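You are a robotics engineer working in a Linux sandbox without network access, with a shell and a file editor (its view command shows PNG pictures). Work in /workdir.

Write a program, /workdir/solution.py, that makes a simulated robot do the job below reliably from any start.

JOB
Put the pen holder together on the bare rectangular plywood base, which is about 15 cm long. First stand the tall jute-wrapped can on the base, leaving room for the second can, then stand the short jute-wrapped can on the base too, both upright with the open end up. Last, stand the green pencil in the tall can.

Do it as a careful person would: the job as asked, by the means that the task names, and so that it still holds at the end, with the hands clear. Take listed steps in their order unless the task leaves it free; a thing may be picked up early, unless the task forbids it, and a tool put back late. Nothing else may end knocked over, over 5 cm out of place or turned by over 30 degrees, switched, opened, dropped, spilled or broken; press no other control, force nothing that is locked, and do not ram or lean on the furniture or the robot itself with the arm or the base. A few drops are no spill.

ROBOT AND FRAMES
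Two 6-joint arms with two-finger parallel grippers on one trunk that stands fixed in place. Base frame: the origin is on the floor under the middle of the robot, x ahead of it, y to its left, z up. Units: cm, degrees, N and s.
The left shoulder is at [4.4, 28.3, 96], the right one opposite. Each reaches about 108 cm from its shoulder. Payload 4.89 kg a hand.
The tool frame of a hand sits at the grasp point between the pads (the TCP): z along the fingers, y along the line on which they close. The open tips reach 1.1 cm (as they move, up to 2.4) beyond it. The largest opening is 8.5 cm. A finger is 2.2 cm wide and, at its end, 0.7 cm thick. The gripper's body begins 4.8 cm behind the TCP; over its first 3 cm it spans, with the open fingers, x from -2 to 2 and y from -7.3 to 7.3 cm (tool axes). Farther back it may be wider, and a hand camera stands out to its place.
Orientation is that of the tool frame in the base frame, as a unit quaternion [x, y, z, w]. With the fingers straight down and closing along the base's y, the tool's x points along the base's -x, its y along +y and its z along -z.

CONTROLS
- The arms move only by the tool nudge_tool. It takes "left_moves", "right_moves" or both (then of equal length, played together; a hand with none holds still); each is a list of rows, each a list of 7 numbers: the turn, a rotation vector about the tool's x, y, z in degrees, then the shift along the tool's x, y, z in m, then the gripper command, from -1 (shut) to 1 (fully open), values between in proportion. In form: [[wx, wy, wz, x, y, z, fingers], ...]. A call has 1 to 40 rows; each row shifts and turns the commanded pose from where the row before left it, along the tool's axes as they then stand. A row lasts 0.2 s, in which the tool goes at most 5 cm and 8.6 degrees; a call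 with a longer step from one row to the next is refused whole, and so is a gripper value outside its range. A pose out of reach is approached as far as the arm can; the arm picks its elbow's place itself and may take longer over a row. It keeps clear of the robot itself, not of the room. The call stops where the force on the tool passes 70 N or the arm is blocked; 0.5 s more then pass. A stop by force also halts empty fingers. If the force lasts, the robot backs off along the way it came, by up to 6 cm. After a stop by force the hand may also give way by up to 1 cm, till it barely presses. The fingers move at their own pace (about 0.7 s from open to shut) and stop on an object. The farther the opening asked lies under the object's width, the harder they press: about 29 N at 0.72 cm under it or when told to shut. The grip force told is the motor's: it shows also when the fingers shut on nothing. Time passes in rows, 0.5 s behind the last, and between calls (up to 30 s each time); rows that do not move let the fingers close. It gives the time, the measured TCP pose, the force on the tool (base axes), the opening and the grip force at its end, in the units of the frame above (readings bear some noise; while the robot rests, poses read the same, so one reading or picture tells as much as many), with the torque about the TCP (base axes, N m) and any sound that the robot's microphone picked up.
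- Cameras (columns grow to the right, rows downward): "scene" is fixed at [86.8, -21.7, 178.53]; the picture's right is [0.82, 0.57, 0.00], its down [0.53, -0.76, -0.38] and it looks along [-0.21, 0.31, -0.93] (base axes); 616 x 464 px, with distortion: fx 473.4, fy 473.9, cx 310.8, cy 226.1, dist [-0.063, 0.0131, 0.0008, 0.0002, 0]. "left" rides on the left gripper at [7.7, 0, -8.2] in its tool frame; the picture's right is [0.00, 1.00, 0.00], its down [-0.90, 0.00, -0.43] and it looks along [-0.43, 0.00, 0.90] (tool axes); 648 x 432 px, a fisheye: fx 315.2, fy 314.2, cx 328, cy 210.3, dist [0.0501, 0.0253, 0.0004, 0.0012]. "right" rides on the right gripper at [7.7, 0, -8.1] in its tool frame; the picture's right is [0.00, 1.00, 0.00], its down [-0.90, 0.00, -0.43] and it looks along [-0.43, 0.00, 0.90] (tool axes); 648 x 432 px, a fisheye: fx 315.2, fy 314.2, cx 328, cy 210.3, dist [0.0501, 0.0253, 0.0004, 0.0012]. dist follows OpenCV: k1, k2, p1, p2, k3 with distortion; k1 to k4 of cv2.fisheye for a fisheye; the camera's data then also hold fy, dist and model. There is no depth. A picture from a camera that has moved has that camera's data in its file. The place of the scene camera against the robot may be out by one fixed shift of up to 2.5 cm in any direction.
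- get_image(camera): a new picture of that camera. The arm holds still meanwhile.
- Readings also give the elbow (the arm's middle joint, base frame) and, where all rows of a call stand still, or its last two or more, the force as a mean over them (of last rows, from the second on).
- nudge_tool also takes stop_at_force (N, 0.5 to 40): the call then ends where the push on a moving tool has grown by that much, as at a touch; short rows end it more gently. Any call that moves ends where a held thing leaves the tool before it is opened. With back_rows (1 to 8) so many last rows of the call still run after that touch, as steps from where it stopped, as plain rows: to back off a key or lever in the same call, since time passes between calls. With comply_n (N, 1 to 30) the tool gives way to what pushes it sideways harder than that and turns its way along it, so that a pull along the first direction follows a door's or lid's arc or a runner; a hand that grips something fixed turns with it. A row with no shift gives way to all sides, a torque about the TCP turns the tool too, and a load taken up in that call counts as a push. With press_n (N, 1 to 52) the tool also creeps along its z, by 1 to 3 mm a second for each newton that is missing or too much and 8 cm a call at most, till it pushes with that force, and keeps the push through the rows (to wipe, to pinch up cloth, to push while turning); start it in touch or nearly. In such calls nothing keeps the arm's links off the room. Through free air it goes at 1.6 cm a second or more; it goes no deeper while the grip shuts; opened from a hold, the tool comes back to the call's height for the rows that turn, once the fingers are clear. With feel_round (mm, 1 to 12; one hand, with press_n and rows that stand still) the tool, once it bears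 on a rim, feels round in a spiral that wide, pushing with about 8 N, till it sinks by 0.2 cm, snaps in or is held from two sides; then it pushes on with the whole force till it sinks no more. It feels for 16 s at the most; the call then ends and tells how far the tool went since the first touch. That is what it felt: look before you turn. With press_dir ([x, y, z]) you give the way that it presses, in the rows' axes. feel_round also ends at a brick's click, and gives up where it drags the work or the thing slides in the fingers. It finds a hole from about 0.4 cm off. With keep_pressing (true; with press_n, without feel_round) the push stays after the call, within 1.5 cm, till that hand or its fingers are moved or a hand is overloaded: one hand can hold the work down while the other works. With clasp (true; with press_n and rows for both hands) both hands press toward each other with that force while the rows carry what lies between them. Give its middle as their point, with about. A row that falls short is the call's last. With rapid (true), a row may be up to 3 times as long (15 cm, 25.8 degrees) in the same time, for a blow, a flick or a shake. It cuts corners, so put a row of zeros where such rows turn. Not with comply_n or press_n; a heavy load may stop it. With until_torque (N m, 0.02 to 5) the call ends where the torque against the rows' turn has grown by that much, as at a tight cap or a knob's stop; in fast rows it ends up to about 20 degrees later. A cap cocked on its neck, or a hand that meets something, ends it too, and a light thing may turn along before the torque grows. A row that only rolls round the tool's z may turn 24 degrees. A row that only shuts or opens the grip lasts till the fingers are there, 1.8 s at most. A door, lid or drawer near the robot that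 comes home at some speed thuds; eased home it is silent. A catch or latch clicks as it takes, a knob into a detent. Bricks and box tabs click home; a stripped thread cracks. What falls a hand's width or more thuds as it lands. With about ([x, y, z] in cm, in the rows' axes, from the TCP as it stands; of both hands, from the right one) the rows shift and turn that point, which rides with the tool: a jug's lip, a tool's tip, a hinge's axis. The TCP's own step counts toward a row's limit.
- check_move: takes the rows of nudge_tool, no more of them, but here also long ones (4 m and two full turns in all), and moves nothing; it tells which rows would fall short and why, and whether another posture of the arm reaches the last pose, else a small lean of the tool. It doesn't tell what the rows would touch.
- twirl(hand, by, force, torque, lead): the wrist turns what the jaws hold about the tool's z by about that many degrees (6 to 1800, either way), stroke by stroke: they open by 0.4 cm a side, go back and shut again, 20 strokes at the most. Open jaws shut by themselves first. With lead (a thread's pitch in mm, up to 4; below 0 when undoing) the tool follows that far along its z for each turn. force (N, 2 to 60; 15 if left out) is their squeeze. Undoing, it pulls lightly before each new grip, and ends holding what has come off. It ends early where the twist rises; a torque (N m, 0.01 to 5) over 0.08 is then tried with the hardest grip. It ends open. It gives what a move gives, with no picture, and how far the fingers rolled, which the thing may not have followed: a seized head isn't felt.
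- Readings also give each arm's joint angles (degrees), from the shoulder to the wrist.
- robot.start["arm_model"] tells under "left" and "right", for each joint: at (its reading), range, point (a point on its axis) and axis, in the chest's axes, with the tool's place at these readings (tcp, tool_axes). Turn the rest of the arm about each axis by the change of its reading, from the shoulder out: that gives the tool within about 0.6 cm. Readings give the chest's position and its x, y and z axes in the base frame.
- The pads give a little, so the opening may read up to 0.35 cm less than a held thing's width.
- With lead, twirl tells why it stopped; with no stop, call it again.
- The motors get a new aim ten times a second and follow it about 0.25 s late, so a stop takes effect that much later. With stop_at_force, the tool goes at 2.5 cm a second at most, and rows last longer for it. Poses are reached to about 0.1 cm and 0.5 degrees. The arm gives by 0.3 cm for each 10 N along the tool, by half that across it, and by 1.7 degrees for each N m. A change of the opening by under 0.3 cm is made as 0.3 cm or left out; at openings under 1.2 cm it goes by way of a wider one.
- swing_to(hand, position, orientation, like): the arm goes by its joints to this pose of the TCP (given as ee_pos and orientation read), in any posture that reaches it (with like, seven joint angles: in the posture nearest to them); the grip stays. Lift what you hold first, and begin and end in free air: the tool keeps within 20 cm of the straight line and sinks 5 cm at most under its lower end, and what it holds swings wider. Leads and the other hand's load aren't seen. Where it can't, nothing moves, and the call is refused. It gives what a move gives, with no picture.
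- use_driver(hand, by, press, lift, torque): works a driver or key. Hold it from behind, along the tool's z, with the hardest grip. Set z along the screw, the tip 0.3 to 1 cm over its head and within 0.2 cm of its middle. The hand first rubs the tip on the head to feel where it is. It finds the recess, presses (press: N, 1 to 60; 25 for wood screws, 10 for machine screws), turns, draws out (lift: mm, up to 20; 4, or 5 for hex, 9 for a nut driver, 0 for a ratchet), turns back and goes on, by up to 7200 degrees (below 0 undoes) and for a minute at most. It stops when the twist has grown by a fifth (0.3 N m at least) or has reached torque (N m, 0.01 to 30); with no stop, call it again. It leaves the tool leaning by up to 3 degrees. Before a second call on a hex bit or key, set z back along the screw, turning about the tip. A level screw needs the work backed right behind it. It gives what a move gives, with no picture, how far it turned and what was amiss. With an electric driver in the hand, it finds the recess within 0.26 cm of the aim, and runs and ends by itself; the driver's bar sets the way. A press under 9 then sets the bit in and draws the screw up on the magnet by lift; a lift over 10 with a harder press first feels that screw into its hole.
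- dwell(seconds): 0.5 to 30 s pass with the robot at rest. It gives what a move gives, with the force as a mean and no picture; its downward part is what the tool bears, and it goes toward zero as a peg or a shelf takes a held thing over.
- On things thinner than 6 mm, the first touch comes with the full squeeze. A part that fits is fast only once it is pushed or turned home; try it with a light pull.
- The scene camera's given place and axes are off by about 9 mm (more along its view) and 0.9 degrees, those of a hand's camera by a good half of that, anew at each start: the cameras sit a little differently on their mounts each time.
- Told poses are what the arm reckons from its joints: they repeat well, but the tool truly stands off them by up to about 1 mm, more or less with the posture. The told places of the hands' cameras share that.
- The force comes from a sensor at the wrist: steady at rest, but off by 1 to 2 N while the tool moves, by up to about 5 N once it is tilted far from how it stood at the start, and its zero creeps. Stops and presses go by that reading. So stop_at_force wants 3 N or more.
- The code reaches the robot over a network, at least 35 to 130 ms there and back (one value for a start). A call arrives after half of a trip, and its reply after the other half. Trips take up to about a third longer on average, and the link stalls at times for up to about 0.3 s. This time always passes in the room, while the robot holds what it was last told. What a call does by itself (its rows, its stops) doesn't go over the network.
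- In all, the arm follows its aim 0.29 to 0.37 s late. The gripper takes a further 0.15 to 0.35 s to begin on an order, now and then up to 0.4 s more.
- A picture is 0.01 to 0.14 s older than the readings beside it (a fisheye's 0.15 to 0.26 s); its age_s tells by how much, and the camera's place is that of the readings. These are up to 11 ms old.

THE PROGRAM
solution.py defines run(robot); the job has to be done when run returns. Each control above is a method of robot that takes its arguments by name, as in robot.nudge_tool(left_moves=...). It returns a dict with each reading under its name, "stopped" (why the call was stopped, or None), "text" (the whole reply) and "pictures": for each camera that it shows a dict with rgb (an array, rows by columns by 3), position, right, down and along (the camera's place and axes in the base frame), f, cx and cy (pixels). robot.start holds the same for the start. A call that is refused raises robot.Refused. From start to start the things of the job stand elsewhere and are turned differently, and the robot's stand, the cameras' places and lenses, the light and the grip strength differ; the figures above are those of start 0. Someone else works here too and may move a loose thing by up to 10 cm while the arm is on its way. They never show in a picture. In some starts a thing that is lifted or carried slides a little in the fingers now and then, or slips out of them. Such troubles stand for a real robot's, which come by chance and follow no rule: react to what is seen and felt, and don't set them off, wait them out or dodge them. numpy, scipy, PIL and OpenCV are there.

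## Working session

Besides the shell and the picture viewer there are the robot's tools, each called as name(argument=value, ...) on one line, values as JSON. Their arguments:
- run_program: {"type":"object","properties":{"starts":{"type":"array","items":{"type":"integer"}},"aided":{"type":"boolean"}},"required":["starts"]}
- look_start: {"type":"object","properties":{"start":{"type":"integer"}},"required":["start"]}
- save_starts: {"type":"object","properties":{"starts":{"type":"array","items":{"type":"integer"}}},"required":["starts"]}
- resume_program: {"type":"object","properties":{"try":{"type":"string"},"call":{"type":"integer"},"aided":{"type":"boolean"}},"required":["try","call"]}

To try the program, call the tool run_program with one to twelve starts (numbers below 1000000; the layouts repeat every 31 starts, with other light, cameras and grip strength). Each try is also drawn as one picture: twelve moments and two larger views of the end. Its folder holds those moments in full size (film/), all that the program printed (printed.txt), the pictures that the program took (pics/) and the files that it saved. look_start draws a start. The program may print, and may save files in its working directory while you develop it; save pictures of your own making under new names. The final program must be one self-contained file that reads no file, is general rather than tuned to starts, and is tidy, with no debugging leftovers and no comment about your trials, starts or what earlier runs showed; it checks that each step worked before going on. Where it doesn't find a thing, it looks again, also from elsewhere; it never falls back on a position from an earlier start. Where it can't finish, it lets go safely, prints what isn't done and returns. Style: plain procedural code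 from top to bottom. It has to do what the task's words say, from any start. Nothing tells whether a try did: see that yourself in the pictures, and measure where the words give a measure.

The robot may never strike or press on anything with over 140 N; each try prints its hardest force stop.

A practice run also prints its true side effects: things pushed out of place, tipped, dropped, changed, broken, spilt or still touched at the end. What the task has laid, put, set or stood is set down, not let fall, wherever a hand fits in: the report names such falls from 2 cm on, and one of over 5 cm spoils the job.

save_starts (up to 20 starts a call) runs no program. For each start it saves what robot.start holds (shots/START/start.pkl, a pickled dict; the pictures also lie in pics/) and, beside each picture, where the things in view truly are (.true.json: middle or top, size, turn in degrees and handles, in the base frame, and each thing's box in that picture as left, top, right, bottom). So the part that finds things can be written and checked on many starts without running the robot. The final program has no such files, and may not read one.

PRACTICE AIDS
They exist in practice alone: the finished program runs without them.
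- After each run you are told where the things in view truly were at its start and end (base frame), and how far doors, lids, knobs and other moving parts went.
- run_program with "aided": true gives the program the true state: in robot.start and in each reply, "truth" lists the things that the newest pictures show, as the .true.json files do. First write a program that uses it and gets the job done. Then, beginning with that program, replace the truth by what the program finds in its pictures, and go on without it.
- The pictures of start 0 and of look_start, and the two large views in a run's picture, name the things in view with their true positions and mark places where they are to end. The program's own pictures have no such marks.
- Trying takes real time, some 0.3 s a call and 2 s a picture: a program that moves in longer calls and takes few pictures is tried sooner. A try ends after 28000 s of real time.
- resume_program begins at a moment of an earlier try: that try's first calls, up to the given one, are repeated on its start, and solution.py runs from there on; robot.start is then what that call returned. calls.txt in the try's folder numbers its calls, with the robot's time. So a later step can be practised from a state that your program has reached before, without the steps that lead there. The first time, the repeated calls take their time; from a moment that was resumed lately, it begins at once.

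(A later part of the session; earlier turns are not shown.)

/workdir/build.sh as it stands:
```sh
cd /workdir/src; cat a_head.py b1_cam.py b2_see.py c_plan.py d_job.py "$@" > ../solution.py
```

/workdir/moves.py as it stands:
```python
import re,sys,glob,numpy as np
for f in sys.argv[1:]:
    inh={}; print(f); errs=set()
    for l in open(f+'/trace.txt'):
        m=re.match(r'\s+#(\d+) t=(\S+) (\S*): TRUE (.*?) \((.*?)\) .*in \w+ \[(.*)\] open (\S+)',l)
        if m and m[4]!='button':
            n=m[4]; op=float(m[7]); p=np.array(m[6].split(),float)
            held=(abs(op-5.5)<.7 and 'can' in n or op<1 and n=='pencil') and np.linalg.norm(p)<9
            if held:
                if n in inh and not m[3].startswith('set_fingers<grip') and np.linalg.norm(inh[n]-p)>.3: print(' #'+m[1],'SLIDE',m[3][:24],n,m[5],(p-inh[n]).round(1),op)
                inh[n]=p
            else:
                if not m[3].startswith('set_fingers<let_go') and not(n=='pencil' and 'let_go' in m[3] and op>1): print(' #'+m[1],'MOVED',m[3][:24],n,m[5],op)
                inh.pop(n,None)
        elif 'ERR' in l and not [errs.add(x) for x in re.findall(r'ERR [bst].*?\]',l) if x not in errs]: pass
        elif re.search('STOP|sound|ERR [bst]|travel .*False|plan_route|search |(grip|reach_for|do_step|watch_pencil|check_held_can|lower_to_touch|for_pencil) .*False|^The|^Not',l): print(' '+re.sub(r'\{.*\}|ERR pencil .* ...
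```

```bash
cd /workdir && cat src/c_plan.py
```

```text
# ---------------------------------------------------------------- reach and clearance

def arm_dimensions(start, hand):
    model = start["arm_model"][hand]
    point, axis = np.array(model["point"]), np.array(model["axis"])
    picture, axes = start["pictures"][hand], Rotation.from_quat(start[hand + "_orientation"]).as_matrix()
    return {
        "camera": ((picture["position"] - start[hand + "_ee_pos"]) @ axes, picture["along"] @ axes),
        "foot": point[0] + start["chest position"],
        "upper": np.linalg.norm(np.cross(point[3] - point[1], axis[1])),
        "fore": np.linalg.norm(np.cross(point[4] - point[3], axis[1])),
        "side": (point[5] - point[0]) @ axis[1],
        "link": abs((point[6] - point[5]) @ axis[5]),
        "tool": abs((model["tcp"] - point[5]) @ axis[6]),
    }


def arm_posture(arm, poses):
    """For each pose: the degrees left to the nearest limit of the arm, and points along its wrist and forearm."""
    axes = tool_axes(poses)
    x, z = axes[..., 0], axes[..., 2]
    wrist = poses[:, :3] - arm["tool"] * z
    offset = np.clip(arm["side"] / flat_distance(wrist, arm["foot"]), -1, 1)
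    swing = bearing(wrist - arm["foot"]) - np.degrees(np.arcsin(offset))
    normal = level(swing + 90)
    link = unit(np.cross(z, normal))
    knuckle = wrist - arm["link"] * link
    fore_end = knuckle - arm["side"] * normal
    span = np.linalg.norm(fore_end - arm["foot"], axis=1)
    upper, fore = arm["upper"], arm["fore"]
    bend = np.degrees(np.arccos(np.clip((span**2 - upper**2 - fore**2) / (2 * upper * fore), -1, 1)))
    roll = np.degrees(np.arctan2(np.sum(np.cross(link, x) * z, axis=1), -np.sum(link * x, axis=1)))
    turned = poses[:, 3] - 180 - swing
    roll = turned + wrap(roll - turned)
    sideways = np.degrees(np.arcsin(np.clip(np.abs(np.sum(z * normal, axis=1)), 0, 1)))
    inward = np.degrees(np.arctan2(-np.sum(z * level(swing), axis=1), -z[:, 2]))
    slack = np.min([bend - 8, 150 - bend, 2 * (172 - np.abs(roll)), 65 - sideways, 50 - inward], axis=0)

    line = unit(fore_end - arm["foot"])
    along = np.minimum((span**2 + upper**2 - fore**2) / (2 * span), upper)[:, None]
    elbow = arm["foot"] + along * line + np.sqrt(upper**2 - along**2) * np.cross(line, normal)
    points = [wrist - 2 * z, (wrist + knuckle) / 2, knuckle - 2 * link, (knuckle + fore_end) / 2]
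    points += [fore_end + share * (elbow - fore_end) for share in np.linspace(0, 0.75, 6)]
    return slack, np.stack(points, axis=1)


def tip_reach(opening):
    """How far the fingertips reach beyond the TCP."""
    return 2.4 - 1.3 * (opening / FULL_OPENING) ** 2


def hand_spheres(opening):
    """Spheres [x, y, z, radius] in the tool frame that cover the fingers, the gripper and its camera."""
    half, tip = opening / 2, tip_reach(opening)
    side = [[x, half + radius - 0.1, tip - back, radius]
            for x in (-0.55, 0.55) for back, radius in ((0.55, 0.55), (1.5, 0.75), (2.6, 0.8))]
    side += [[0, half + 0.8, tip - 3.8, 1.4], [0, half + 1.8, tip - 5.6, 1.8], [0, half / 2 + 3.7, tip - 7.5, 1.9],
             [0, 5.4, -8.8, 2.0], [0, 2.4, -6.8, 2.3], [-4.5, 1, -9.5, 2.2], [-4.5, 1, -12.5, 2.2]]
    middle = [[0, 0, -6.8, 2.3], [8.3, 0, -9.5, 2.4], [5.3, 0, -11, 1.6]] + [[0, 0, z, 4.4] for z in (-11.5, -16, -21)]
    return np.vstack([side, np.multiply(side, [1, -1, 1, 1]), middle])


def rod_points(name, place, inset=0.0):
    """Points on the wall of a can or the pencil, or that much inside it."""
    centre, axis = place
    wall = (RADIUS[name] - inset) * ring(axis, 3 if name == PENCIL else 16)
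    steps = np.linspace(-1, 1, int(LENGTH[name] / 1.2))[:, None, None] * (LENGTH[name] / 2 - inset)
    return (centre + steps * axis + wall).reshape(-1, 3)


def arm_points(world, hand, pose):
    """Points round a hand in this pose, its wrist and its forearm."""
    spheres = hand_spheres(FULL_OPENING)
    links = arm_posture(world["arm"][hand], pose[None])[1][0]
    centres = np.vstack([pose[:3] + spheres[:, :3] @ tool_axes(pose).T, links])
    radii = np.append(spheres[:, 3], np.full(len(links), 5.5)) + 2
    return (centres[:, None] + radii[:, None, None] * np.vstack([np.eye(3), -np.eye(3)])).reshape(-1, 3)


def parking_pose(world, hand):
    """In front of the hand's own shoulder, out of the way of the other arm and of the scene camera."""
    foot = world["arm"][hand]["foot"]
    return np.array([foot[0] + 48, 0.9 * foot[1], world["table"] + 32, np.clip(world["heading"][hand], 50, 310), 0])


def things_points(world, places, without=None):
    """Points on the clutter, and on the cans and the pencil at these places."""
    rods = [rod_points(name, place) for name, place in places.items() if name not in (BASE, without)]
    return np.vstack(rods + [world["clutter"]])


def obstacles(world, hand):
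    """A search tree of points on all that is in this hand's way now."""
    other = other_hand(hand)
    return cKDTree(np.vstack([things_points(world, world["places"]), arm_points(world, other, hand_pose(world, other))]))


def pose_costs(world, hand, poses, spheres, tree, room):
    """How awkward each pose is: infinite out of reach or in collision, high with less than `room` to spare."""
    slack, links = arm_posture(world["arm"][hand], poses)
    costs = np.full(len(poses), np.inf)
    able = slack > 0
    if not able.any():
        return costs
    poses, slack, links = poses[able], slack[able], links[able]
    centres = poses[:, None, :3] + np.einsum("nij,kj->nki", tool_axes(poses), spheres[:, :3])
    hand_gap = np.min(tree.query(centres, distance_upper_bound=10)[0] - spheres[:, 3], axis=1)
    link_gap = np.min(tree.query(links, distance_upper_bound=12)[0], axis=1) - 5.5
    gap = np.minimum(hand_gap, link_gap)
    heights = centres[..., 2] - spheres[:, 3] - world["table"]
    body_height = heights[:, spheres[:, 3] > 1.5].min(axis=1)
    link_height = links[..., 2].min(axis=1) - 4.5 - world["table"]
    cost = (np.maximum(1 - slack / 25, 0) ** 2 * 6 + np.maximum(1 - gap / room, 0) ** 2 * 12
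            + np.maximum(1 - link_height / 10, 0) ** 2 * 8 + np.maximum(1 - body_height / 3, 0) ** 2 * 6)
    clear = (gap > 0.3) & (link_height > 1.5) & (body_height > 0.6) & (heights.min(axis=1) > -0.3)
    costs[able] = np.where(clear, cost, np.inf)
    return costs


# ---------------------------------------------------------------- planning

def holds(name):
    """Ways to hold a thing: [how far up its axis, how far short of it, the pitch if it stood upright, cost].

    Holds at the middle or with a negative pitch serve only while the thing lies; those that stop short reach farthest.
    """
    ways = [[0, 0, side * 90 + tilt, 2 + abs(tilt) / 15] for side in (1, -1) for tilt in range(-50, 51, 10)]
    if name == PENCIL:
        ways += [[5.0, 0, pitch, abs(pitch - 72) / 8] for pitch in range(37, 143, 7)]
        ways += [[5.0, 0, tilt - 90, 6] for tilt in (30, 50)]
    else:
        up_axis = LENGTH[name] / 2 - 2.7
        ways += [[up_axis, 0, pitch, abs(pitch - 35) / 15] for pitch in range(0, 64, 7)]
        ways += [[up_axis + 0.8, short, pitch, 3 * short**2] for short in (1.2, 2.0, 2.6, 3.2) for pitch in (52, 59)]
    return np.array(ways, float)


def stand_off(poses, height):
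    """The pose that much higher on the line along which the hand comes to a thing and leaves it."""
    return shifted(poses, height * (UP - 0.7 * tool_axes(poses)[..., 2] * [1, 1, 0]))


def lift_height(name, place):
    """How far a thing goes straight up from this place, and straight down to it."""
    return LENGTH[TALL] - CAN_FLOOR + 3 if name == PENCIL and is_upright(place) else CARRY_HEIGHT


def working_opening(name, askew):
    if name == PENCIL:
        return 4.4 if askew else 3.0
    return FULL_OPENING


def release_opening(name):
    return 2 * RADIUS[name] + 1.6


def grasps(world, name, place, things, opening):
    """All clear poses in which a hand holds the thing at this place, as rows [pose, hand, hold, cost]."""
    centre, axis = place
    upright = is_upright(place)
    rows = []
    for index, (up_axis, short, pitch, cost) in enumerate(holds(name)):
        if upright:
            headings = np.arange(-45, 406, 7.5) if up_axis and pitch >= 0 else []
        else:
            headings = [] if short else bearing(axis * np.sign(pitch + 0.5)) + np.array([0, 360])
            pitch -= 90 * np.sign(pitch + 0.5)
        for heading in headings:
            rows.append([*(centre + up_axis * axis - short * level(heading)), heading, pitch, 0, index, cost])
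    rows = np.array(rows)
    if name == PENCIL:
        axes = tool_axes(rows)
        tilt = np.radians(rows[:, 4:5] - 90 * upright)
        corner = tip_reach(0.8) * axes[..., 2] - 1.1 * np.sign(tilt) * axes[..., 0]
        rows[:, :3] -= corner + 0.28 * (np.sin(tilt) * axes[..., 0] - np.cos(tilt) * axes[..., 2])
    spare_reach = 1.5 if name == PENCIL and upright else 0
    stages = ((0, 0, opening, 1), (2.5, 0, opening, 0.2), (5, 0, opening, 0.2), (9, 0, FULL_OPENING, 0.2),
              (-spare_reach, lift_height(name, place) + spare_reach + 0.5, opening, 0.5))
    found = []
    for index, hand in enumerate(HANDS):
        parked = arm_points(world, other_hand(hand), parking_pose(world, other_hand(hand)))
        tree, able = cKDTree(np.vstack([things, parked])), rows.copy()
        able[:, 5] = index
        for back, up, width, weight in stages:
            poses = shifted(stand_off(able[:, :5], back), up * UP)
            able[:, 7] += weight * pose_costs(world, hand, poses, hand_spheres(width), tree, 2.5)
            able = able[np.isfinite(able[:, 7])]
        found.append(able)
    return np.vstack(found)


def best_pair(takes, puts):
    """The cheapest take and put with the same hand and hold, as (cost, take, put)."""
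    if len(takes) == 0 or len(puts) == 0:
        return np.inf, None, None
    same = np.all(takes[:, None, 5:7] == puts[None, :, 5:7], axis=2)
    turn = np.abs(takes[:, None, 3] - puts[None, :, 3])
    cost = np.where(same, takes[:, None, 7] + puts[None, :, 7] + (turn / 90) ** 2, np.inf)
    i, j = np.unravel_index(np.argmin(cost), cost.shape)
    return cost[i, j], takes[i], puts[j]


def ways_to_take(world, name, place, things):
    ends = (1, -1) if name == PENCIL and not is_upright(place) else (1,)
    opening = working_opening(name, askew=False)
    return np.vstack([grasps(world, name, (place[0], end * place[1]), things, opening) for end in ends])


def ways_to_take_askew(world, places, things):
    """Grasps at the lying pencil's middle in which the closing fingers turn it, as far as it has room to turn."""
    (centre, axis), taken = places[PENCIL], ground_plan(world, places, PENCIL)
    found = [np.zeros((0, 8))]
    for sense in (1, -1):
        for turn in (15, 30, 45):
            turned = (centre, level(bearing(axis) + sense * turn))
            if taken.query(rod_points(PENCIL, turned)[:, :2])[0].min() < 0.5:
                break
            rows = grasps(world, PENCIL, turned, things, working_opening(PENCIL, askew=True))
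            rows[:, 7] += 4 + turn / 10
            found.append(rows[holds(PENCIL)[rows[:, 6].astype(int), 0] == 0])
    return np.vstack(found)


def ground_plan(world, places, without):
    """A search tree, in x and y, of all that a thing could come down on: clutter, the other things, the base's edge."""
    points = np.vstack([things_points(world, places, without), base_outline(places[BASE])[0]])
    return cKDTree(points[:, :2])


def resting_places(world, places, name):
    """Free places on the table, easy to reach for both hands, where a thing can be put down for a new grip."""
    taken = ground_plan(world, places, name)
    spots = world["table_points"][beyond_table(world, world["table_points"]) < -8]
    spots = spots[flat_distance(spots, places[BASE][0]) > LENGTH[BASE] / 2]
    if name in CANS and is_upright(places[name]):
        options = [(spot + UP * LENGTH[name] / 2, UP) for spot in spots]
    else:
        options = [(spot + UP * RADIUS[name], level(turn)) for spot in spots for turn in (100.0, 180.0, 260.0)]
    costs = []
    for place in options:
        room = taken.query(rod_points(name, place)[:, :2])[0].min()
        reach = max(flat_distance(place[0], world["arm"][hand]["foot"]) for hand in HANDS)
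        costs.append(reach - 3 * min(room, 8) if room > 2 else np.inf)
    return [options[i] for i in np.argsort(costs)[:12] if np.isfinite(costs[i])]


def plan_transfer(world, places, name, goal):
    """The next pick and place on a thing's way to its goal, as (cost, take, put, resting place or None)."""
    regrip_cost = 12
    things = things_points(world, places, without=name)
    lying_pencil = name == PENCIL and not is_upright(places[name])
    if lying_pencil:
        things = np.vstack([things, base_outline(places[BASE])[0]])
    takes = ways_to_take(world, name, places[name], things)
    if lying_pencil:
        takes = np.vstack([takes, ways_to_take_askew(world, places, things)])
    for failed in world["failed_takes"]:
        takes[(takes[:, 5] == failed[5]) & (pose_distance(takes[:, :5], failed[:5]) < 3), 7] += 3
    puts = grasps(world, name, goal, things, release_opening(name))
    best = (*best_pair(takes, puts), None)
    if len(takes) and len(puts) and best[0] > regrip_cost + takes[:, 7].min() + puts[:, 7].min():
        for rest in resting_places(world, places, name):
            between = ways_to_take(world, name, rest, things)
            cost, take, put = best_pair(takes, between)
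            cost += regrip_cost + best_pair(between, puts)[0]
            if cost < best[0]:
                best = (cost, take, put, rest)
    return best


def goal_place(world, places, name, tall_end):
    """Where a thing belongs, with the tall can toward the end of the base that `tall_end` points to."""
    if name == PENCIL:
        return places[TALL][0] + UP * (CAN_FLOOR + (LENGTH[PENCIL] - LENGTH[TALL]) / 2), UP
    centre, axis = places[BASE]
    axis, along = axis if axis @ tall_end > 0 else -axis, SLOT_OFFSET
    if name == SHORT:
        along = ((places[TALL][0] - centre) @ axis - RADIUS[TALL] - LENGTH[BASE] / 2) / 2
    return np.append((centre + along * axis)[:2], world["table"] + BASE_THICKNESS + LENGTH[name] / 2), UP


def choose_tall_end(world):
    """The end of the base for the tall can that makes the whole job easiest."""
    ends, totals = [world["places"][BASE][1], -world["places"][BASE][1]], []
    for end in ends:
        places, total = dict(world["places"]), 0
        for name in (TALL, SHORT, PENCIL):
            goal = goal_place(world, places, name, end)
            if name in places:
                total += min(plan_transfer(world, places, name, goal)[0], 1000)
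            places[name] = goal
        totals.append(total)
    return ends[np.argmin(totals)]


def pose_distance(a, b):
    return np.linalg.norm((b - a) * [1, 1, 1, 0.2, 0.3], axis=-1)


def plan_route(world, hand, goal):
    """Closely spaced poses that take the hand and its load to the goal, clear of everything; None if there are none."""
    start, foot = hand_pose(world, hand), world["arm"][hand]["foot"]
    spheres = hand_spheres(max(world["reading"][hand + "_opening"], world["opening"][hand]))
    loaded = is_loaded(world, hand)
    if loaded:
        load = rod_points(*world["held"], inset=0.3)
        spheres = np.vstack([spheres, np.column_stack([load, np.full(len(load), 0.3)])])
    tree, routes = obstacles(world, hand), []
    for lift, pull, swerve, pitch in itertools.product((0, 4, 9, 15, 24), (0, 8, 18, 32), (0, 8, -8, 16, -16), (1, 0)):
        vias = [shifted(end, pull * level(bearing(foot - end[:3]))) * [1, 1, 1, 1, pitch] for end in (start, goal)]
        for via in vias:
            via[2] = max(via[2], min(start[2], goal[2]) + lift)
        middle = shifted((vias[0] + vias[1]) / 2, swerve * level(bearing(goal - start) + 90))
        route = [start, vias[0], middle, vias[1], goal]
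        routes.append((sum(map(pose_distance, route, route[1:])) + 10 * lift * loaded, route))
    best_cost, best = np.inf, None
    for length, route in sorted(routes, key=lambda entry: entry[0]):
        if length >= best_cost:
            break
        legs = [np.linspace(a, b, int(np.ceil(pose_distance(a, b) / 1.5)) + 1)[1:] for a, b in zip(route, route[1:])]
        poses = np.vstack(legs + [goal])
        if arm_posture(world["arm"][hand], poses)[0].min() > 0:
            cost = length + 0.5 * pose_costs(world, hand, poses, spheres, tree, 4.0).sum()
            if loaded:
                cost += 3 * np.maximum(beyond_table(world, poses) + 3, 0).sum()
            if cost < best_cost:
                best_cost, best = cost, poses
    return best


def viewing_poses(world, hand, point, distance, pitches):
    """Poses in which the hand's camera looks at the point from this distance, and their costs."""
    poses = np.array([[*point, heading, pitch] for heading in range(-45, 406, 15) for pitch in pitches], float)
    mount, along = world["arm"][hand]["camera"]
    poses[:, :3] -= tool_axes(poses) @ (mount + distance * along)
    costs = pose_costs(world, hand, poses, hand_spheres(FULL_OPENING), obstacles(world, hand), 6.0)
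    costs[poses[:, 2] < world["table"] + 12] = np.inf
    return poses, costs + 0.1 * pose_distance(hand_pose(world, hand), poses)


# ---------------------------------------------------------------- moving

def other_hand(hand):
    return HANDS[1 - HANDS.index(hand)]


def is_loaded(world, hand):
    return world["held"] is not None and world["hand"] == hand


def hand_frame(world, hand):
    reading = world["reading"]
    return np.array(reading[hand + "_ee_pos"]), Rotation.from_quat(reading[hand + "_orientation"]).as_matrix()


def hand_pose(world, hand):
    position, axes = hand_frame(world, hand)
    heading = world["heading"][hand] + wrap(bearing(axes[:, 1]) + 90 - world["heading"][hand])
    return np.array([*position, heading, np.degrees(np.arctan2(axes[2, 0], -axes[2, 2]))])


def held_place(world):
    position, axes = hand_frame(world, world["hand"])
    centre, axis = world["held"][1]
    return position + axes @ centre, axes @ axis


def move(world, hand, waypoints, step=4.0, **options):
    """Goes through the waypoints, at most `step` cm a row, easing in and out. Returns why it stopped, or None."""
    path = np.vstack([hand_pose(world, hand), *waypoints])
    legs = np.diff(path, axis=0)
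    effort = np.maximum(np.linalg.norm(legs[:, :3], axis=1) / step, np.linalg.norm(legs[:, 3:], axis=1) / 7)
    marks = np.append(0, np.cumsum(effort + 1e-6))
    ramp = [0.3, 0.7] if step > 1 else []
    pace = np.cumsum(ramp + [1] * max(int(marks[-1]) + 1 - len(ramp), 0) + ramp[::-1])
    poses = np.column_stack([np.interp(pace / pace[-1] * marks[-1], marks, column) for column in path.T])
    position, axes = hand_frame(world, hand)
    fingers = 2 * world["opening"][hand] / FULL_OPENING - 1
    rows = []
    for pose in poses:
        turn = Rotation.from_matrix(axes.T @ tool_axes(pose)).as_rotvec(degrees=True)
        turn *= min(1, 8.5 / (np.linalg.norm(turn) + 1e-9))
        rows.append(np.r_[turn, (pose[:3] - position) @ axes / 100, fingers].tolist())
        position, axes = pose[:3], axes @ Rotation.from_rotvec(turn, degrees=True).as_matrix()
    for first in range(0, len(rows), 40):
        world["reading"] = world["robot"].nudge_tool(**{hand + "_moves": rows[first:first + 40]}, **options)
        played = poses[first:first + 40]
        position, axes = hand_frame(world, hand)
        misses = np.linalg.norm(played[:, :3] - position, axis=1) + 10 * np.abs(tool_axes(played) - axes).sum((1, 2))
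        world["heading"][hand] = played[np.argmin(misses), 3]
        if world["reading"]["stopped"]:
            break
    return world["reading"]["stopped"]


def travel(world, hand, goal):
    """Goes to the goal by a clear route; tells whether it got there."""
    route, pose = plan_route(world, hand, goal), hand_pose(world, hand)
    if route is None and not is_loaded(world, hand) and pose[2] < world["table"] + 22:
        move(world, hand, [stand_off(pose, world["table"] + 24 - pose[2])], step=0.5, stop_at_force=6)
        route = plan_route(world, hand, goal)
    if route is None or move(world, hand, route):
        return False
    return pose_distance(hand_pose(world, hand), goal) < 1.5


def set_fingers(world, hand, opening):
    world["opening"][hand] = opening
    row = [0.0] * 6 + [2 * opening / FULL_OPENING - 1]
    world["reading"] = world["robot"].nudge_tool(**{hand + "_moves": [row] * 3})


def park(world, hand):
    if flat_distance(hand_pose(world, hand), parking_pose(world, hand)) > 3:
        travel(world, hand, parking_pose(world, hand))


def use_hand(world, hand):
    """Only one hand works over the table at a time."""
    park(world, other_hand(hand))
    world["hand"] = hand


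def lower_to_touch(world, hand, pose, margin):
    """Goes down slowly through the pose, at most `margin` beyond it; tells whether it felt a touch."""
    return bool(move(world, hand, [shifted(pose, -margin * UP)], step=0.12, stop_at_force=3.5))
```

```bash
cd /workdir && cat src/b1_cam.py src/b2_see.py; cat src/e_dev.py src/h2.py
```

```text
# ---------------------------------------------------------------- cameras

def corrected(picture, error):
    """A view: the picture with its camera shifted and turned, in its own axes, by the six numbers of `error`."""
    axes = np.column_stack([picture["right"], picture["down"], picture["along"]])
    turn = Rotation.from_rotvec(error[3:], degrees=True).as_matrix()
    return {**picture, "origin": picture["position"] + axes @ error[:3], "axes": axes @ turn}


def project(view, points):
    """Pixel columns and rows of points; those far outside the field of view get (-9, -9)."""
    local = (points - view["origin"]) @ view["axes"]
    depth = np.maximum(local[..., 2], 1e-3)
    x, y, k = local[..., 0] / depth, local[..., 1] / depth, view["dist"]
    r2 = x * x + y * y + 1e-12
    if view["model"] == "fisheye":
        angle = np.arctan(np.sqrt(r2))
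        scale = angle * np.polyval([k[3], k[2], k[1], k[0], 1], angle**2) / np.sqrt(r2)
        x, y, limit = x * scale, y * scale, 16
    else:
        scale = np.polyval([k[4], k[1], k[0], 1], r2) + 2 * (k[2] * y + k[3] * x)
        x, y, limit = x * scale + k[3] * r2, y * scale + k[2] * r2, 1.7
    pixels = np.stack([view["f"] * x + view["cx"], view["fy"] * y + view["cy"]], axis=-1)
    return np.where((r2 < limit)[..., None], pixels, -9.0)


def rays(view, pixels):
    matrix = np.array([[view["f"], 0, view["cx"]], [0, view["fy"], view["cy"]], [0, 0, 1]])
    lens = cv2.fisheye if view["model"] == "fisheye" else cv2
    flat = lens.undistortPoints(np.array(pixels, float).reshape(-1, 1, 2), matrix, np.array(view["dist"], float))[:, 0]
    return unit(np.column_stack([flat, np.ones(len(flat))])) @ view["axes"].T


def at_height(view, directions, height):
    return view["origin"] + directions * (height - view["origin"][2]) / directions[..., 2:]


def sample(view, layer, points):
    """The layer's values where the points show, NaN outside the picture."""
    pixels = project(view, points)
    return map_coordinates(layer, [pixels[..., 1], pixels[..., 0]], order=1, cval=np.nan)


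def work_area(height, cell):
    """A level grid of points over all that lies in front of the robot within reach; rows go with y."""
    x, y = np.meshgrid(np.arange(45, FAR_LIMIT, cell), np.arange(-62, 62, cell))
    return np.stack([x, y, np.full_like(x, height)], axis=-1)


def blur(image, sigma):
    return cv2.GaussianBlur(image, (0, 0), sigma)


def grain(view, grid):
    """The fine pattern of the surface as seen from straight above."""
    brightness = sample(view, np.log(blur(view["rgb"].astype(np.float32).mean(axis=2), 0.6) + 20), grid)
    return np.clip(np.nan_to_num(blur(brightness, 0.7) - blur(brightness, 2.5)), -0.04, 0.04)


def rough_table_height(scene, hand_views):
    """The height at which the scene camera and the hand cameras see the same pattern."""
    heights, scores = np.arange(60.0, 100.0), []
    for height in heights:
        grid = work_area(height, 0.5)
        pattern = grain(scene, grid)[8:-8, 8:-8]
        scores.append(sum(cv2.matchTemplate(grain(view, grid), pattern, cv2.TM_CCORR_NORMED).max() for view in hand_views))
    return heights[np.argmax(scores)]


def match_table(scene, view, height, search):
    """Pairs of points, one for each view, at which they show the same patch of the table."""
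    cell, half = 0.2, 16
    grid, wide = work_area(height, cell), half + int(search / cell)
    ours, theirs = grain(scene, grid), grain(view, grid)
    pairs = []
    for row, col in itertools.product(*(range(wide, size - wide - 1, 18) for size in ours.shape)):
        patch = ours[row - half:row + half + 1, col - half:col + half + 1]
        window = theirs[row - wide:row + wide + 1, col - wide:col + wide + 1]
        if not patch.all() or not theirs[row, col]:
            continue
        score = cv2.matchTemplate(window, patch, cv2.TM_CCOEFF_NORMED)
        _, peak, _, (x, y) = cv2.minMaxLoc(score)
        if peak > 0.6 and 0 < min(x, y) and max(x, y) < len(score) - 1:
            before, after = np.array([score[y, x - 1], score[y - 1, x]]), np.array([score[y, x + 1], score[y + 1, x]])
            shift = np.array([x, y]) - (wide - half) + (after - before) / (2 * (2 * peak - before - after) + 1e-9)
            pairs.append([grid[row, col], grid[row, col] + np.append(cell * shift, 0)])
    return np.reshape(pairs, (-1, 2, 3))


def calibration_misses(unknowns, scene_picture, matches):
    """The matched patches' places on the table, and how far apart the two cameras see each."""
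    errors, height = dict(zip(CAMERAS, unknowns[:18].reshape(3, 6))), unknowns[18]
    scene = corrected(scene_picture, errors["scene"])
    ours, theirs = [], []
    for camera, picture, scene_pixels, pixels in matches:
        view = corrected(picture, errors[camera])
        ours.append(at_height(scene, rays(scene, scene_pixels), height))
        theirs.append(at_height(view, rays(view, pixels), height))
    return np.vstack(ours), (np.vstack(theirs) - np.vstack(ours))[:, :2]


def calibration_residuals(unknowns, scene_picture, matches):
    usual_errors = np.repeat([2.0, 1.0, 0.6, 0.6, 0.6, 0.6], 3)
    return np.append(calibration_misses(unknowns, scene_picture, matches)[1], 0.05 * unknowns[:18] / usual_errors)


def calibrate(world, scene_picture, shots):
    """Finds the cameras' mounting errors and the table's height from the table's pattern; tells whether it could."""
    for search in (5.0, 1.2, 0.6):
        scene = corrected(scene_picture, world["error"]["scene"])
        matches = []
        for camera, picture in shots:
            view = corrected(picture, world["error"][camera])
            pairs = match_table(scene, view, world["table"], search)
            if len(pairs):
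                matches.append((camera, picture, project(scene, pairs[:, 0]), project(view, pairs[:, 1])))
        if not matches:
            return False
        unknowns = np.append([world["error"][camera] for camera in CAMERAS], world["table"])
        for loss in ("soft_l1", "cauchy"):
            unknowns = least_squares(calibration_residuals, unknowns, args=(scene_picture, matches),
                                     loss=loss, f_scale=0.08, max_nfev=40).x
        world["error"], world["table"] = dict(zip(CAMERAS, unknowns[:18].reshape(3, 6))), unknowns[18]
    points, misses = calibration_misses(unknowns, scene_picture, matches)
    agree = np.linalg.norm(misses, axis=1) < 0.15
    world["table_points"] = np.unique(points[agree].round(2), axis=0)
    return agree.sum() > 100 and agree.mean() > 0.6


# ---------------------------------------------------------------- finding things in a picture

def make_view(world, camera, picture):
    """The calibrated view, with colour layers that are zero on the table's own colour."""
    view = corrected(picture, world["error"][camera])
    rgb = blur(view["rgb"].astype(np.float32), 0.7)
    table = np.column_stack([sample(view, rgb[..., i], world["table_points"]) for i in range(3)])
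    table = table[table.min(axis=1) > 70]
    if len(table) < 20:
        table = rgb[rgb.min(axis=2) >= np.median(rgb.min(axis=2))]
    red, green, blue = np.moveaxis(np.log(rgb / np.median(table, axis=0) + 0.06), 2, 0)
    return {**view, "light": green, "warm": red - blue, "red": red - green,
            "green": np.minimum(green - red, 1.2 * (green - blue)), "wood": 1.55 * green - 0.43 * red - blue}


def pixel_size(view, point):
    return np.linalg.norm(point - view["origin"]) / view["f"]


def copper_outlines(view):
    """For each patch coloured like the inside of a can, the rays through its outline."""
    mask = ((view["warm"] > 0.75) & (view["red"] > 0.25)).astype(np.uint8)
    mask = cv2.morphologyEx(mask, cv2.MORPH_OPEN, np.ones((3, 3), np.uint8))
    outlines = []
    for contour in cv2.findContours(mask, cv2.RETR_EXTERNAL, cv2.CHAIN_APPROX_NONE)[0]:
        pixels = contour[:, 0] + 1.2 * unit(contour[:, 0] - contour[:, 0].mean(axis=0))
        pixels = pixels[np.all((pixels > 1) & (pixels < np.array(mask.shape[::-1]) - 2), axis=1)]
        if len(pixels) > 25:
            outlines.append(rays(view, pixels))
    return outlines


def fit_mouth(view, outline, mouth_from, guess):
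    """Fits a can's mouth to an outline; `mouth_from` makes its (centre, axis) from the numbers that are free.

    Returns the centre, the axis and the share of the rim that the outline follows.
    """
    def spokes(numbers):
        centre, axis = mouth_from(numbers)
        reach = min((centre - view["origin"]) @ axis, -0.5) / np.minimum(outline @ axis, -0.05)
        return view["origin"] + reach[:, None] * outline - centre

    def misses(numbers):
        slant = np.arccos(np.clip(-outline @ mouth_from(numbers)[1], 0.3, 1))
        return np.linalg.norm(spokes(numbers), axis=1) - MOUTH_RADIUS + RIM_COVER * np.tan(slant)

    def angles(numbers):
        return misses(numbers) / max(pixel_size(view, mouth_from(numbers)[0]), 0.005)

    numbers = least_squares(angles, guess, loss="soft_l1", max_nfev=30).x
    numbers = least_squares(angles, numbers, loss="cauchy", max_nfev=30).x
    centre, axis = mouth_from(numbers)
    on_rim = unit(spokes(numbers)[np.abs(misses(numbers)) < 0.06 + 1.3 * pixel_size(view, centre)])
    covered = np.any(ring(axis, 24) @ on_rim.T > np.cos(np.radians(10)), axis=1)
    return centre, axis, covered.mean()


def over_base(world, point, margin):
    if BASE not in world["places"]:
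        return False
    centre, axis = world["places"][BASE]
    along, across = abs((point - centre) @ axis), abs((point - centre) @ np.cross(UP, axis))
    return (along < LENGTH[BASE] / 2 + margin) & (across < BASE_WIDTH / 2 + margin)


def beyond_table(world, points):
    """How far points lie outside the part of the table top that has been seen; below zero inside it."""
    edges = ConvexHull(world["table_points"][:, :2]).equations
    return np.max(points[..., :2] @ edges[:, :2].T + edges[:, 2], axis=-1)


def is_wrapped(view, place):
    """Whether the wall of a can that stands here has the colour of jute."""
    facing = level(bearing(view["origin"] - place[0]) + np.arange(-45, 46, 15))
    wall = place[0] + RADIUS[SHORT] * facing + np.arange(-2, 2.1, 0.5)[:, None, None] * UP
    return np.mean(sample(view, view["red"], wall) > 0.05) > 0.3


def standing_cans(world, view, outline):
    """The place of each can whose mouth this outline could be. From afar, both cans may fit."""
    toward = unit(outline.mean(axis=0))
    if toward[2] > -0.3 or view["origin"][2] < world["table"] + LENGTH[TALL] + 2:
        return {}
    distance = MOUTH_RADIUS / np.linalg.norm(outline - toward, axis=1).max()
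    mouth, _, share = fit_mouth(view, outline, lambda n: (n, UP), view["origin"] + distance * toward)
    known, new = {}, {}
    for name in CANS:
        top = at_height(view, mouth - view["origin"], world["table"] + LENGTH[name] - MOUTH_DEPTH)
        if over_base(world, top, 0):
            top = at_height(view, mouth - view["origin"], top[2] + BASE_THICKNESS)
        place = (top - UP * (LENGTH[name] / 2 - MOUTH_DEPTH), UP)
        size_error = np.linalg.norm(top - mouth) / np.linalg.norm(top - view["origin"])
        if size_error > 0.07 + 0.15 * pixel_size(view, top):
            continue
        change = flat_distance(top, world["places"][name][0]) if name in world["places"] else np.inf
        if share > 0.75 and change < 1.5:
            known[name] = place
        elif share > 0.4 and change < 0.6:
            known[name] = world["places"][name]
        elif share > 0.75 and top[0] < FAR_LIMIT and is_wrapped(view, place):
            new[name] = place
    return known or new


def points_at(view, outline, point):
    return np.linalg.norm(np.cross(point - view["origin"], unit(outline.mean(axis=0)))) < 4


def find_cans(world, view):
    outlines, held = copper_outlines(view), world["held"] and world["held"][0]
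    if held in CANS:
        centre, axis = held_place(world)
        outlines = [outline for outline in outlines if not points_at(view, outline, centre + axis * LENGTH[held] / 2)]
    found = {}
    for options in sorted((standing_cans(world, view, outline) for outline in outlines), key=len):
        options = {name: place for name, place in options.items() if name not in found and name != held}
        if len(options) == 1:
            found.update(options)
    return found


def find_fallen_can(world, view, name):
    """A can that lies on its side with its mouth toward the camera."""
    height = world["table"] + RADIUS[name]
    for outline in copper_outlines(view):
        toward = unit(outline.mean(axis=0))
        if toward[2] > -0.2 or len(outline) < 80 or standing_cans(world, view, outline):
            continue
        guesses = [[*at_height(view, toward, height)[:2], bearing(-toward) + turn] for turn in (-50, 0, 50)]
        fits = [fit_mouth(view, outline, lambda n: (np.append(n[:2], height), level(n[2])), guess) for guess in guesses]
        mouth, axis, share = max(fits, key=lambda fit: fit[2])
        if share > 0.85:
            return mouth - axis * LENGTH[name] / 2, axis
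    return None


def base_outline(place):
    """Points round the base's top edge, and the outward direction at each."""
    centre, axis = place
    across = np.cross(UP, axis)
    points, normals = [], []
    for normal, depth, along, width in ((axis, LENGTH[BASE], across, BASE_WIDTH), (across, BASE_WIDTH, axis, LENGTH[BASE])):
        for side, step in itertools.product((1, -1), np.arange(0.5, width - 0.4, 0.5) - width / 2):
            points.append(centre + side * normal * depth / 2 + step * along)
            normals.append(side * normal)
    return np.array(points), np.array(normals)


def fit_base(view, place):
    """Fits the base's outline to the edges near it. Returns the place and the shares seen of its ends and sides."""
    wood = np.clip(view["wood"], 0.01, 0.16)
    for search in (0.9, 0.5, 0.4):
        points, normals = base_outline(place)
        points[np.sum((view["origin"] - points) * normals, axis=1) > 0, 2] -= BASE_THICKNESS
        steps = np.arange(-search, search + 0.01, 0.04)
        probes = points[:, None] + steps[:, None] * normals[:, None]
        width = (0.1 + pixel_size(view, place[0])) * normals[:, None]
        drop = np.nan_to_num(sum(sample(view, wood, probes - k * width) - sample(view, wood, probes + k * width)
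                                 for k in (0.5, 1)) / 2)
        offsets, sharp = steps[drop.argmax(axis=1)], drop.max(axis=1) > 0.04
        effect = np.column_stack([normals[:, :2], np.cross(points - place[0], normals)[:, 2] * np.pi / 180])
        change = np.zeros(3)
        for _ in range(10):
            weighted = effect.T * sharp / (1 + ((effect @ change - offsets) / 0.1) ** 2)
            change = np.linalg.solve(weighted @ effect + np.diag([0.3, 0.3, 0.003]), weighted @ offsets)
        place = (place[0] + np.append(change[:2], 0), level(bearing(place[1]) + change[2]))
    seen = sharp & (np.abs(effect @ change - offsets) < 0.1 + 0.4 * pixel_size(view, place[0]))
    ends = np.abs(normals @ place[1]) > 0.5
    return place, seen[ends].mean(), seen[~ends].mean()


def base_guesses(world, view):
    """The likeliest places for the base: where a wood-coloured rectangle of its size stands out."""
    cell = 0.5
    grid = work_area(world["table"] + BASE_THICKNESS, cell)
    wood = np.nan_to_num(np.interp(sample(view, view["wood"], grid), [0.04, 0.13, 0.3, 0.4], [0, 1, 1, 0]))
    x, y = np.meshgrid(*[np.arange(-20, 21) * cell] * 2)
    turns, scores = np.arange(0.0, 180, 5), []
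    for cos, sin, _ in level(turns):
        beyond = np.maximum(np.abs(x * cos + y * sin) - LENGTH[BASE] / 2, np.abs(y * cos - x * sin) - BASE_WIDTH / 2)
        inside, border = beyond < 0, (beyond > 0) & (beyond < 1.2)
        scores.append(cv2.filter2D(wood, -1, inside / inside.sum() - border / border.sum()))
    best, guesses = np.max(scores, axis=0), []
    while len(guesses) < 4 and best.max() > 0.2:
        row, col = np.unravel_index(best.argmax(), best.shape)
        guesses.append((grid[row, col], level(turns[np.argmax([score[row, col] for score in scores])])))
        best[flat_distance(grid, grid[row, col]) < 4] = 0
    return guesses


def find_base(world, view):
    """The base's place. One end in sight confirms the known place; a new place takes both."""
    last = [world["places"][BASE]] if BASE in world["places"] else []
    best_score, best = 0, None
    for guess in last + base_guesses(world, view):
        place, ends, sides = fit_base(view, guess)
        needed = 0.42 if last and place_change(BASE, last[0], place) < 1 else 0.6
        if ends > needed and sides > 0.55 and ends + 2 * sides > best_score:
            best_score, best = ends + 2 * sides, place
    return best


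def green_lines(view, grid):
    """The thin green streaks on a plane grid of points, each as (centre, axis, length)."""
    green = np.nan_to_num(sample(view, view["green"], grid))
    count, labels = cv2.connectedComponents((blur(green, 1) > 0.09).astype(np.uint8))
    lines = []
    for label in np.flatnonzero(np.bincount(labels[green > 0.14], minlength=count)[1:] > 30) + 1:
        points, weights = grid[labels == label], np.clip(green[labels == label], 0, 0.3) ** 3
        centre = np.average(points, axis=0, weights=weights)
        spreads, directions = np.linalg.eigh(np.cov(points.T, aweights=weights))
        axis = directions[:, 2]
        along = (points[weights > 0.13 ** 3] - centre) @ axis
        if np.sqrt(spreads[1]) < 0.5:
            lines.append((centre + axis * (along.min() + along.max()) / 2, axis, np.ptp(along)))
    return lines


def find_lying_pencil(world, view):
    """The pencil's place on the table. A streak that is seen just over a can may be the pencil standing in it."""
    over_cans = [place[0] + UP * (LENGTH[name] / 2 + 2) for name, place in world["places"].items() if name in CANS]
    for centre, axis, length in green_lines(view, work_area(world["table"] + RADIUS[PENCIL], 0.15)):
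        sight = unit(centre - view["origin"])[None]
        if abs(length - GREEN_LENGTH) < 1.0 and not any(points_at(view, sight, point) for point in over_cans):
            return centre, axis
    return None


def shows_lying_pencil(view, place):
    """Whether the pencil's shaft, green or gleaming, lies all along this place, as far as glare lets one see."""
    centre, axis = place
    across = np.linspace(-0.45, 0.45, 15)[:, None] * np.cross(UP, axis)
    strip = centre + np.linspace(-6, 6, 25)[:, None, None] * axis + across
    green, light = sample(view, view["green"], strip), sample(view, view["light"], strip)
    glare = sample(view, view["rgb"].mean(axis=2), strip).mean(axis=1) > 235
    return np.mean((green.max(axis=1) > 0.1) | (np.ptp(light, axis=1) > 0.3) | glare) > 0.8


def find_standing_pencil(world, views, can):
    """The pencil's place in this can, if two of the views show it sticking out in the same way."""
    floor = world["places"][can][0] + UP * (CAN_FLOOR - LENGTH[can] / 2)
    offsets = np.vstack([radius * ring(UP, count) for radius, count in ((0, 1), (0.7, 12), (1.4, 24), (2.1, 36))])
    feet, mouths = floor + offsets[::3, None], floor + UP * (LENGTH[can] - CAN_FLOOR) + offsets[None]
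    axes = unit(mouths - feet)
    shaft = mouths[..., None, :] + np.linspace(0.3, 3.3, 12)[:, None] * axes[..., None, :]
    shares = [np.mean(sample(view, view["green"], shaft) > 0.06, axis=-1) for view in views]
    second_best = np.sort(shares, axis=0)[-2]
    i, j = np.unravel_index(second_best.argmax(), second_best.shape)
    return (feet[i, 0] + axes[i, j] * LENGTH[PENCIL] / 2, axes[i, j]) if second_best[i, j] > 0.5 else None


def map_clutter(world, views):
    """Points on and over the table that no view shows as bare table."""
    points = np.vstack([work_area(world["table"] + height, 0.8).reshape(-1, 3) for height in np.arange(0.4, 9, 1.0)])
    points = points[beyond_table(world, points) < 0]
    bare, shown = np.zeros(len(points), bool), np.zeros(len(points))
    for view in views:
        light, warm, red = (sample(view, view[layer], points) for layer in ("light", "warm", "red"))
        coloured = (np.abs(warm) > 0.3) | (np.abs(red) > 0.2)
        bare |= (light > -0.7) & ~coloured
        shown += coloured
    return points[~bare & (shown >= 3)]


def apart_from_things(world, points):
    """Those of the points that do not belong to a thing of the job."""
    for name, (centre, axis) in world["places"].items():
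        if name == BASE:
            points = points[~over_base(world, points, 1.5)]
        else:
            along = np.clip((points - centre) @ axis, -LENGTH[name] / 2, LENGTH[name] / 2)
            points = points[flat_distance(points, centre + along[:, None] * axis) > RADIUS[name] + 1.5]
    return points




# ---- development wrapper (not part of the final program)
import pickle, time
_run = run
_KEY = {'tall jute-wrapped can': TALL, 'short jute-wrapped can': SHORT, 'pencil': PENCIL, 'plywood base': BASE}
class _Spy:
    def __init__(s, r):
        s.r = r; s.start = r.start; s.Refused = r.Refused; s.n = 0; s.last = {}; s.rd = r.start; s.log = []
        s.note('start', r.start, {})
    def note(s, fn, out, kw):
        import sys
        f = sys._getframe(2); w = None; stack = []
        while f:
            w = w or f.f_locals.get('world'); stack.append(f.f_code.co_name); f = f.f_back
        stack = '<'.join(stack[:stack.index('run')]) if 'run' in stack else ''
        if 'left_ee_pos' in out: s.rd = out
        h = w and w['hand']
        if out.get('stopped') and 'as much as was asked' not in out['stopped']: print(f'  #{s.n} STOP', stack, out['stopped'])
        for line in out['text'].splitlines():
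            if 'sound' in line or 'heard' in line: print(f'  #{s.n}', line)
        for t in out.get('truth') or []:
            n = _KEY.get(t['name'], t['name']); v = (t['centre'], t.get('yaw'), t.get('tilt'))
            if n in s.last and s.last[n] != v and n not in ('button', 'spare hot glue stick'):
                extra = ''
                if h:
                    R = Rotation.from_quat(s.rd[h + '_orientation']).as_matrix()
                    extra = f"in {h} {np.round((np.array(t['centre']) - s.rd[h + '_ee_pos']) @ R, 2)} open {s.rd[h + '_opening']}"
                print(f"  #{s.n} t={s.rd['time_s']} {stack}: TRUE {n} {v} {t.get('foot_top_z')} {extra}")
            s.last[n] = v
        if out.get('pictures'):
            s.log.append(dict(n=s.n, stack=stack, pictures=out['pictures'], truth=out.get('truth'), held=w and w['held'],
                              places=w and dict(w['places']), hand=h, heading=w and dict(w['heading']), tall_end=w and w['tall_end'], cal=w and 'table_points' in w and {k: w[k] for k in ('table', 'error', 'table_points', 'clutter')}, reading={k: v for k, v in s.rd.items() if k not in ('pictures', 'truth')}))
    def __getattr__(s, fn):
        def call(**kw):
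            out = getattr(s.r, fn)(**kw); s.n += 1; s.note(fn, out, kw); return out
        return call
def _fmt(x):
    if isinstance(x, (tuple, list)): return '(' + ' '.join(map(_fmt, x)) + ')'
    return f'{x:.2f}' if isinstance(x, float) else str(x)
def _trace(fn, only=None):
    f = globals()[fn]
    def g(world, *a, **k):
        r = f(world, *a, **k)
        if only is None or only(r):
            extra = ''
            if fn == 'look':
                for n in sorted(r):
                    t = world['robot'].last.get(n)
                    if t and flat_distance(np.array(t[0]), world['places'][n][0]) > 0.3: extra += f" ERR {n} {world['places'][n][0] - t[0]}"
                r0 = sorted(r)
            if fn in ('watch_pencil', 'check_held_can', 'grip') and world['held']: extra = _fmt(world['held'][1])
            if fn == 'survey': extra = f"table {world['table']:.2f} {len(world.get('table_points', []))} clutter {len(world['clutter'])} " + _fmt(list(world['places'].items()))
            print(f"#{world['robot'].n} {fn}", _fmt([x for x in a if not isinstance(x, dict)]) if fn not in ('plan_transfer', 'find_standing_pencil') else '', '->', _fmt(r), extra)
        return r
    globals()[fn] = g
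for _f in 'look survey search search_cans_for_pencil reach_for grip plan_transfer check_held_can watch_pencil do_step let_go lower_to_touch find_standing_pencil'.split(): _trace(_f)
_trace('travel', lambda r: not r); _trace('plan_route', lambda r: r is None)
def run(robot):
    np.set_printoptions(precision=2, suppress=True, linewidth=200)
    spy = _Spy(robot)
    import contextlib
    try:
        with open('trace.txt', 'w') as f, contextlib.redirect_stdout(f): _run(spy)
    finally:
        pickle.dump(spy.log, open('log.pkl', 'wb'))
        print('cpu', round(time.process_time(), 1))

# drops: each can half over the base's edge, the pencil from over the rim
_done = {}
_chk = check_held_can
def check_held_can(world):
    name = world['held'][0]
    if name not in _done and over_base(world, held_place(world)[0], 1.6):
        _done[name] = 1; print('The hook drops', name); set_fingers(world, world['hand'], 8.0)
    return _chk(world)
_wp = watch_pencil
def watch_pencil(world):
    if PENCIL not in _done:
        _done[PENCIL] = 1; h = world['hand']; print('The hook drops the pencil')
        move(world, h, [shifted(hand_pose(world, h), -9 * level(hand_pose(world, h)[3]) - 9 * UP) + [0, 0, 0, 0, -25]]); set_fingers(world, h, 3.0); set_fingers(world, h, 0.0)
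        return False
    return _wp(world)
```

```bash
cd /workdir && sh build.sh e_dev.py && python -c "import solution" && cat mv.sh && ls runs | tail -5
```

```text
for d in "$@"; do python /workdir/moves.py $d | awk '{k=$0; sub(/#[0-9]+/,"",k); if(!(k in s)){s[k]=1; print}}' | head -${N:-12}; done
009_start77
010_start39
010_start41
010_start42
010_start43
```

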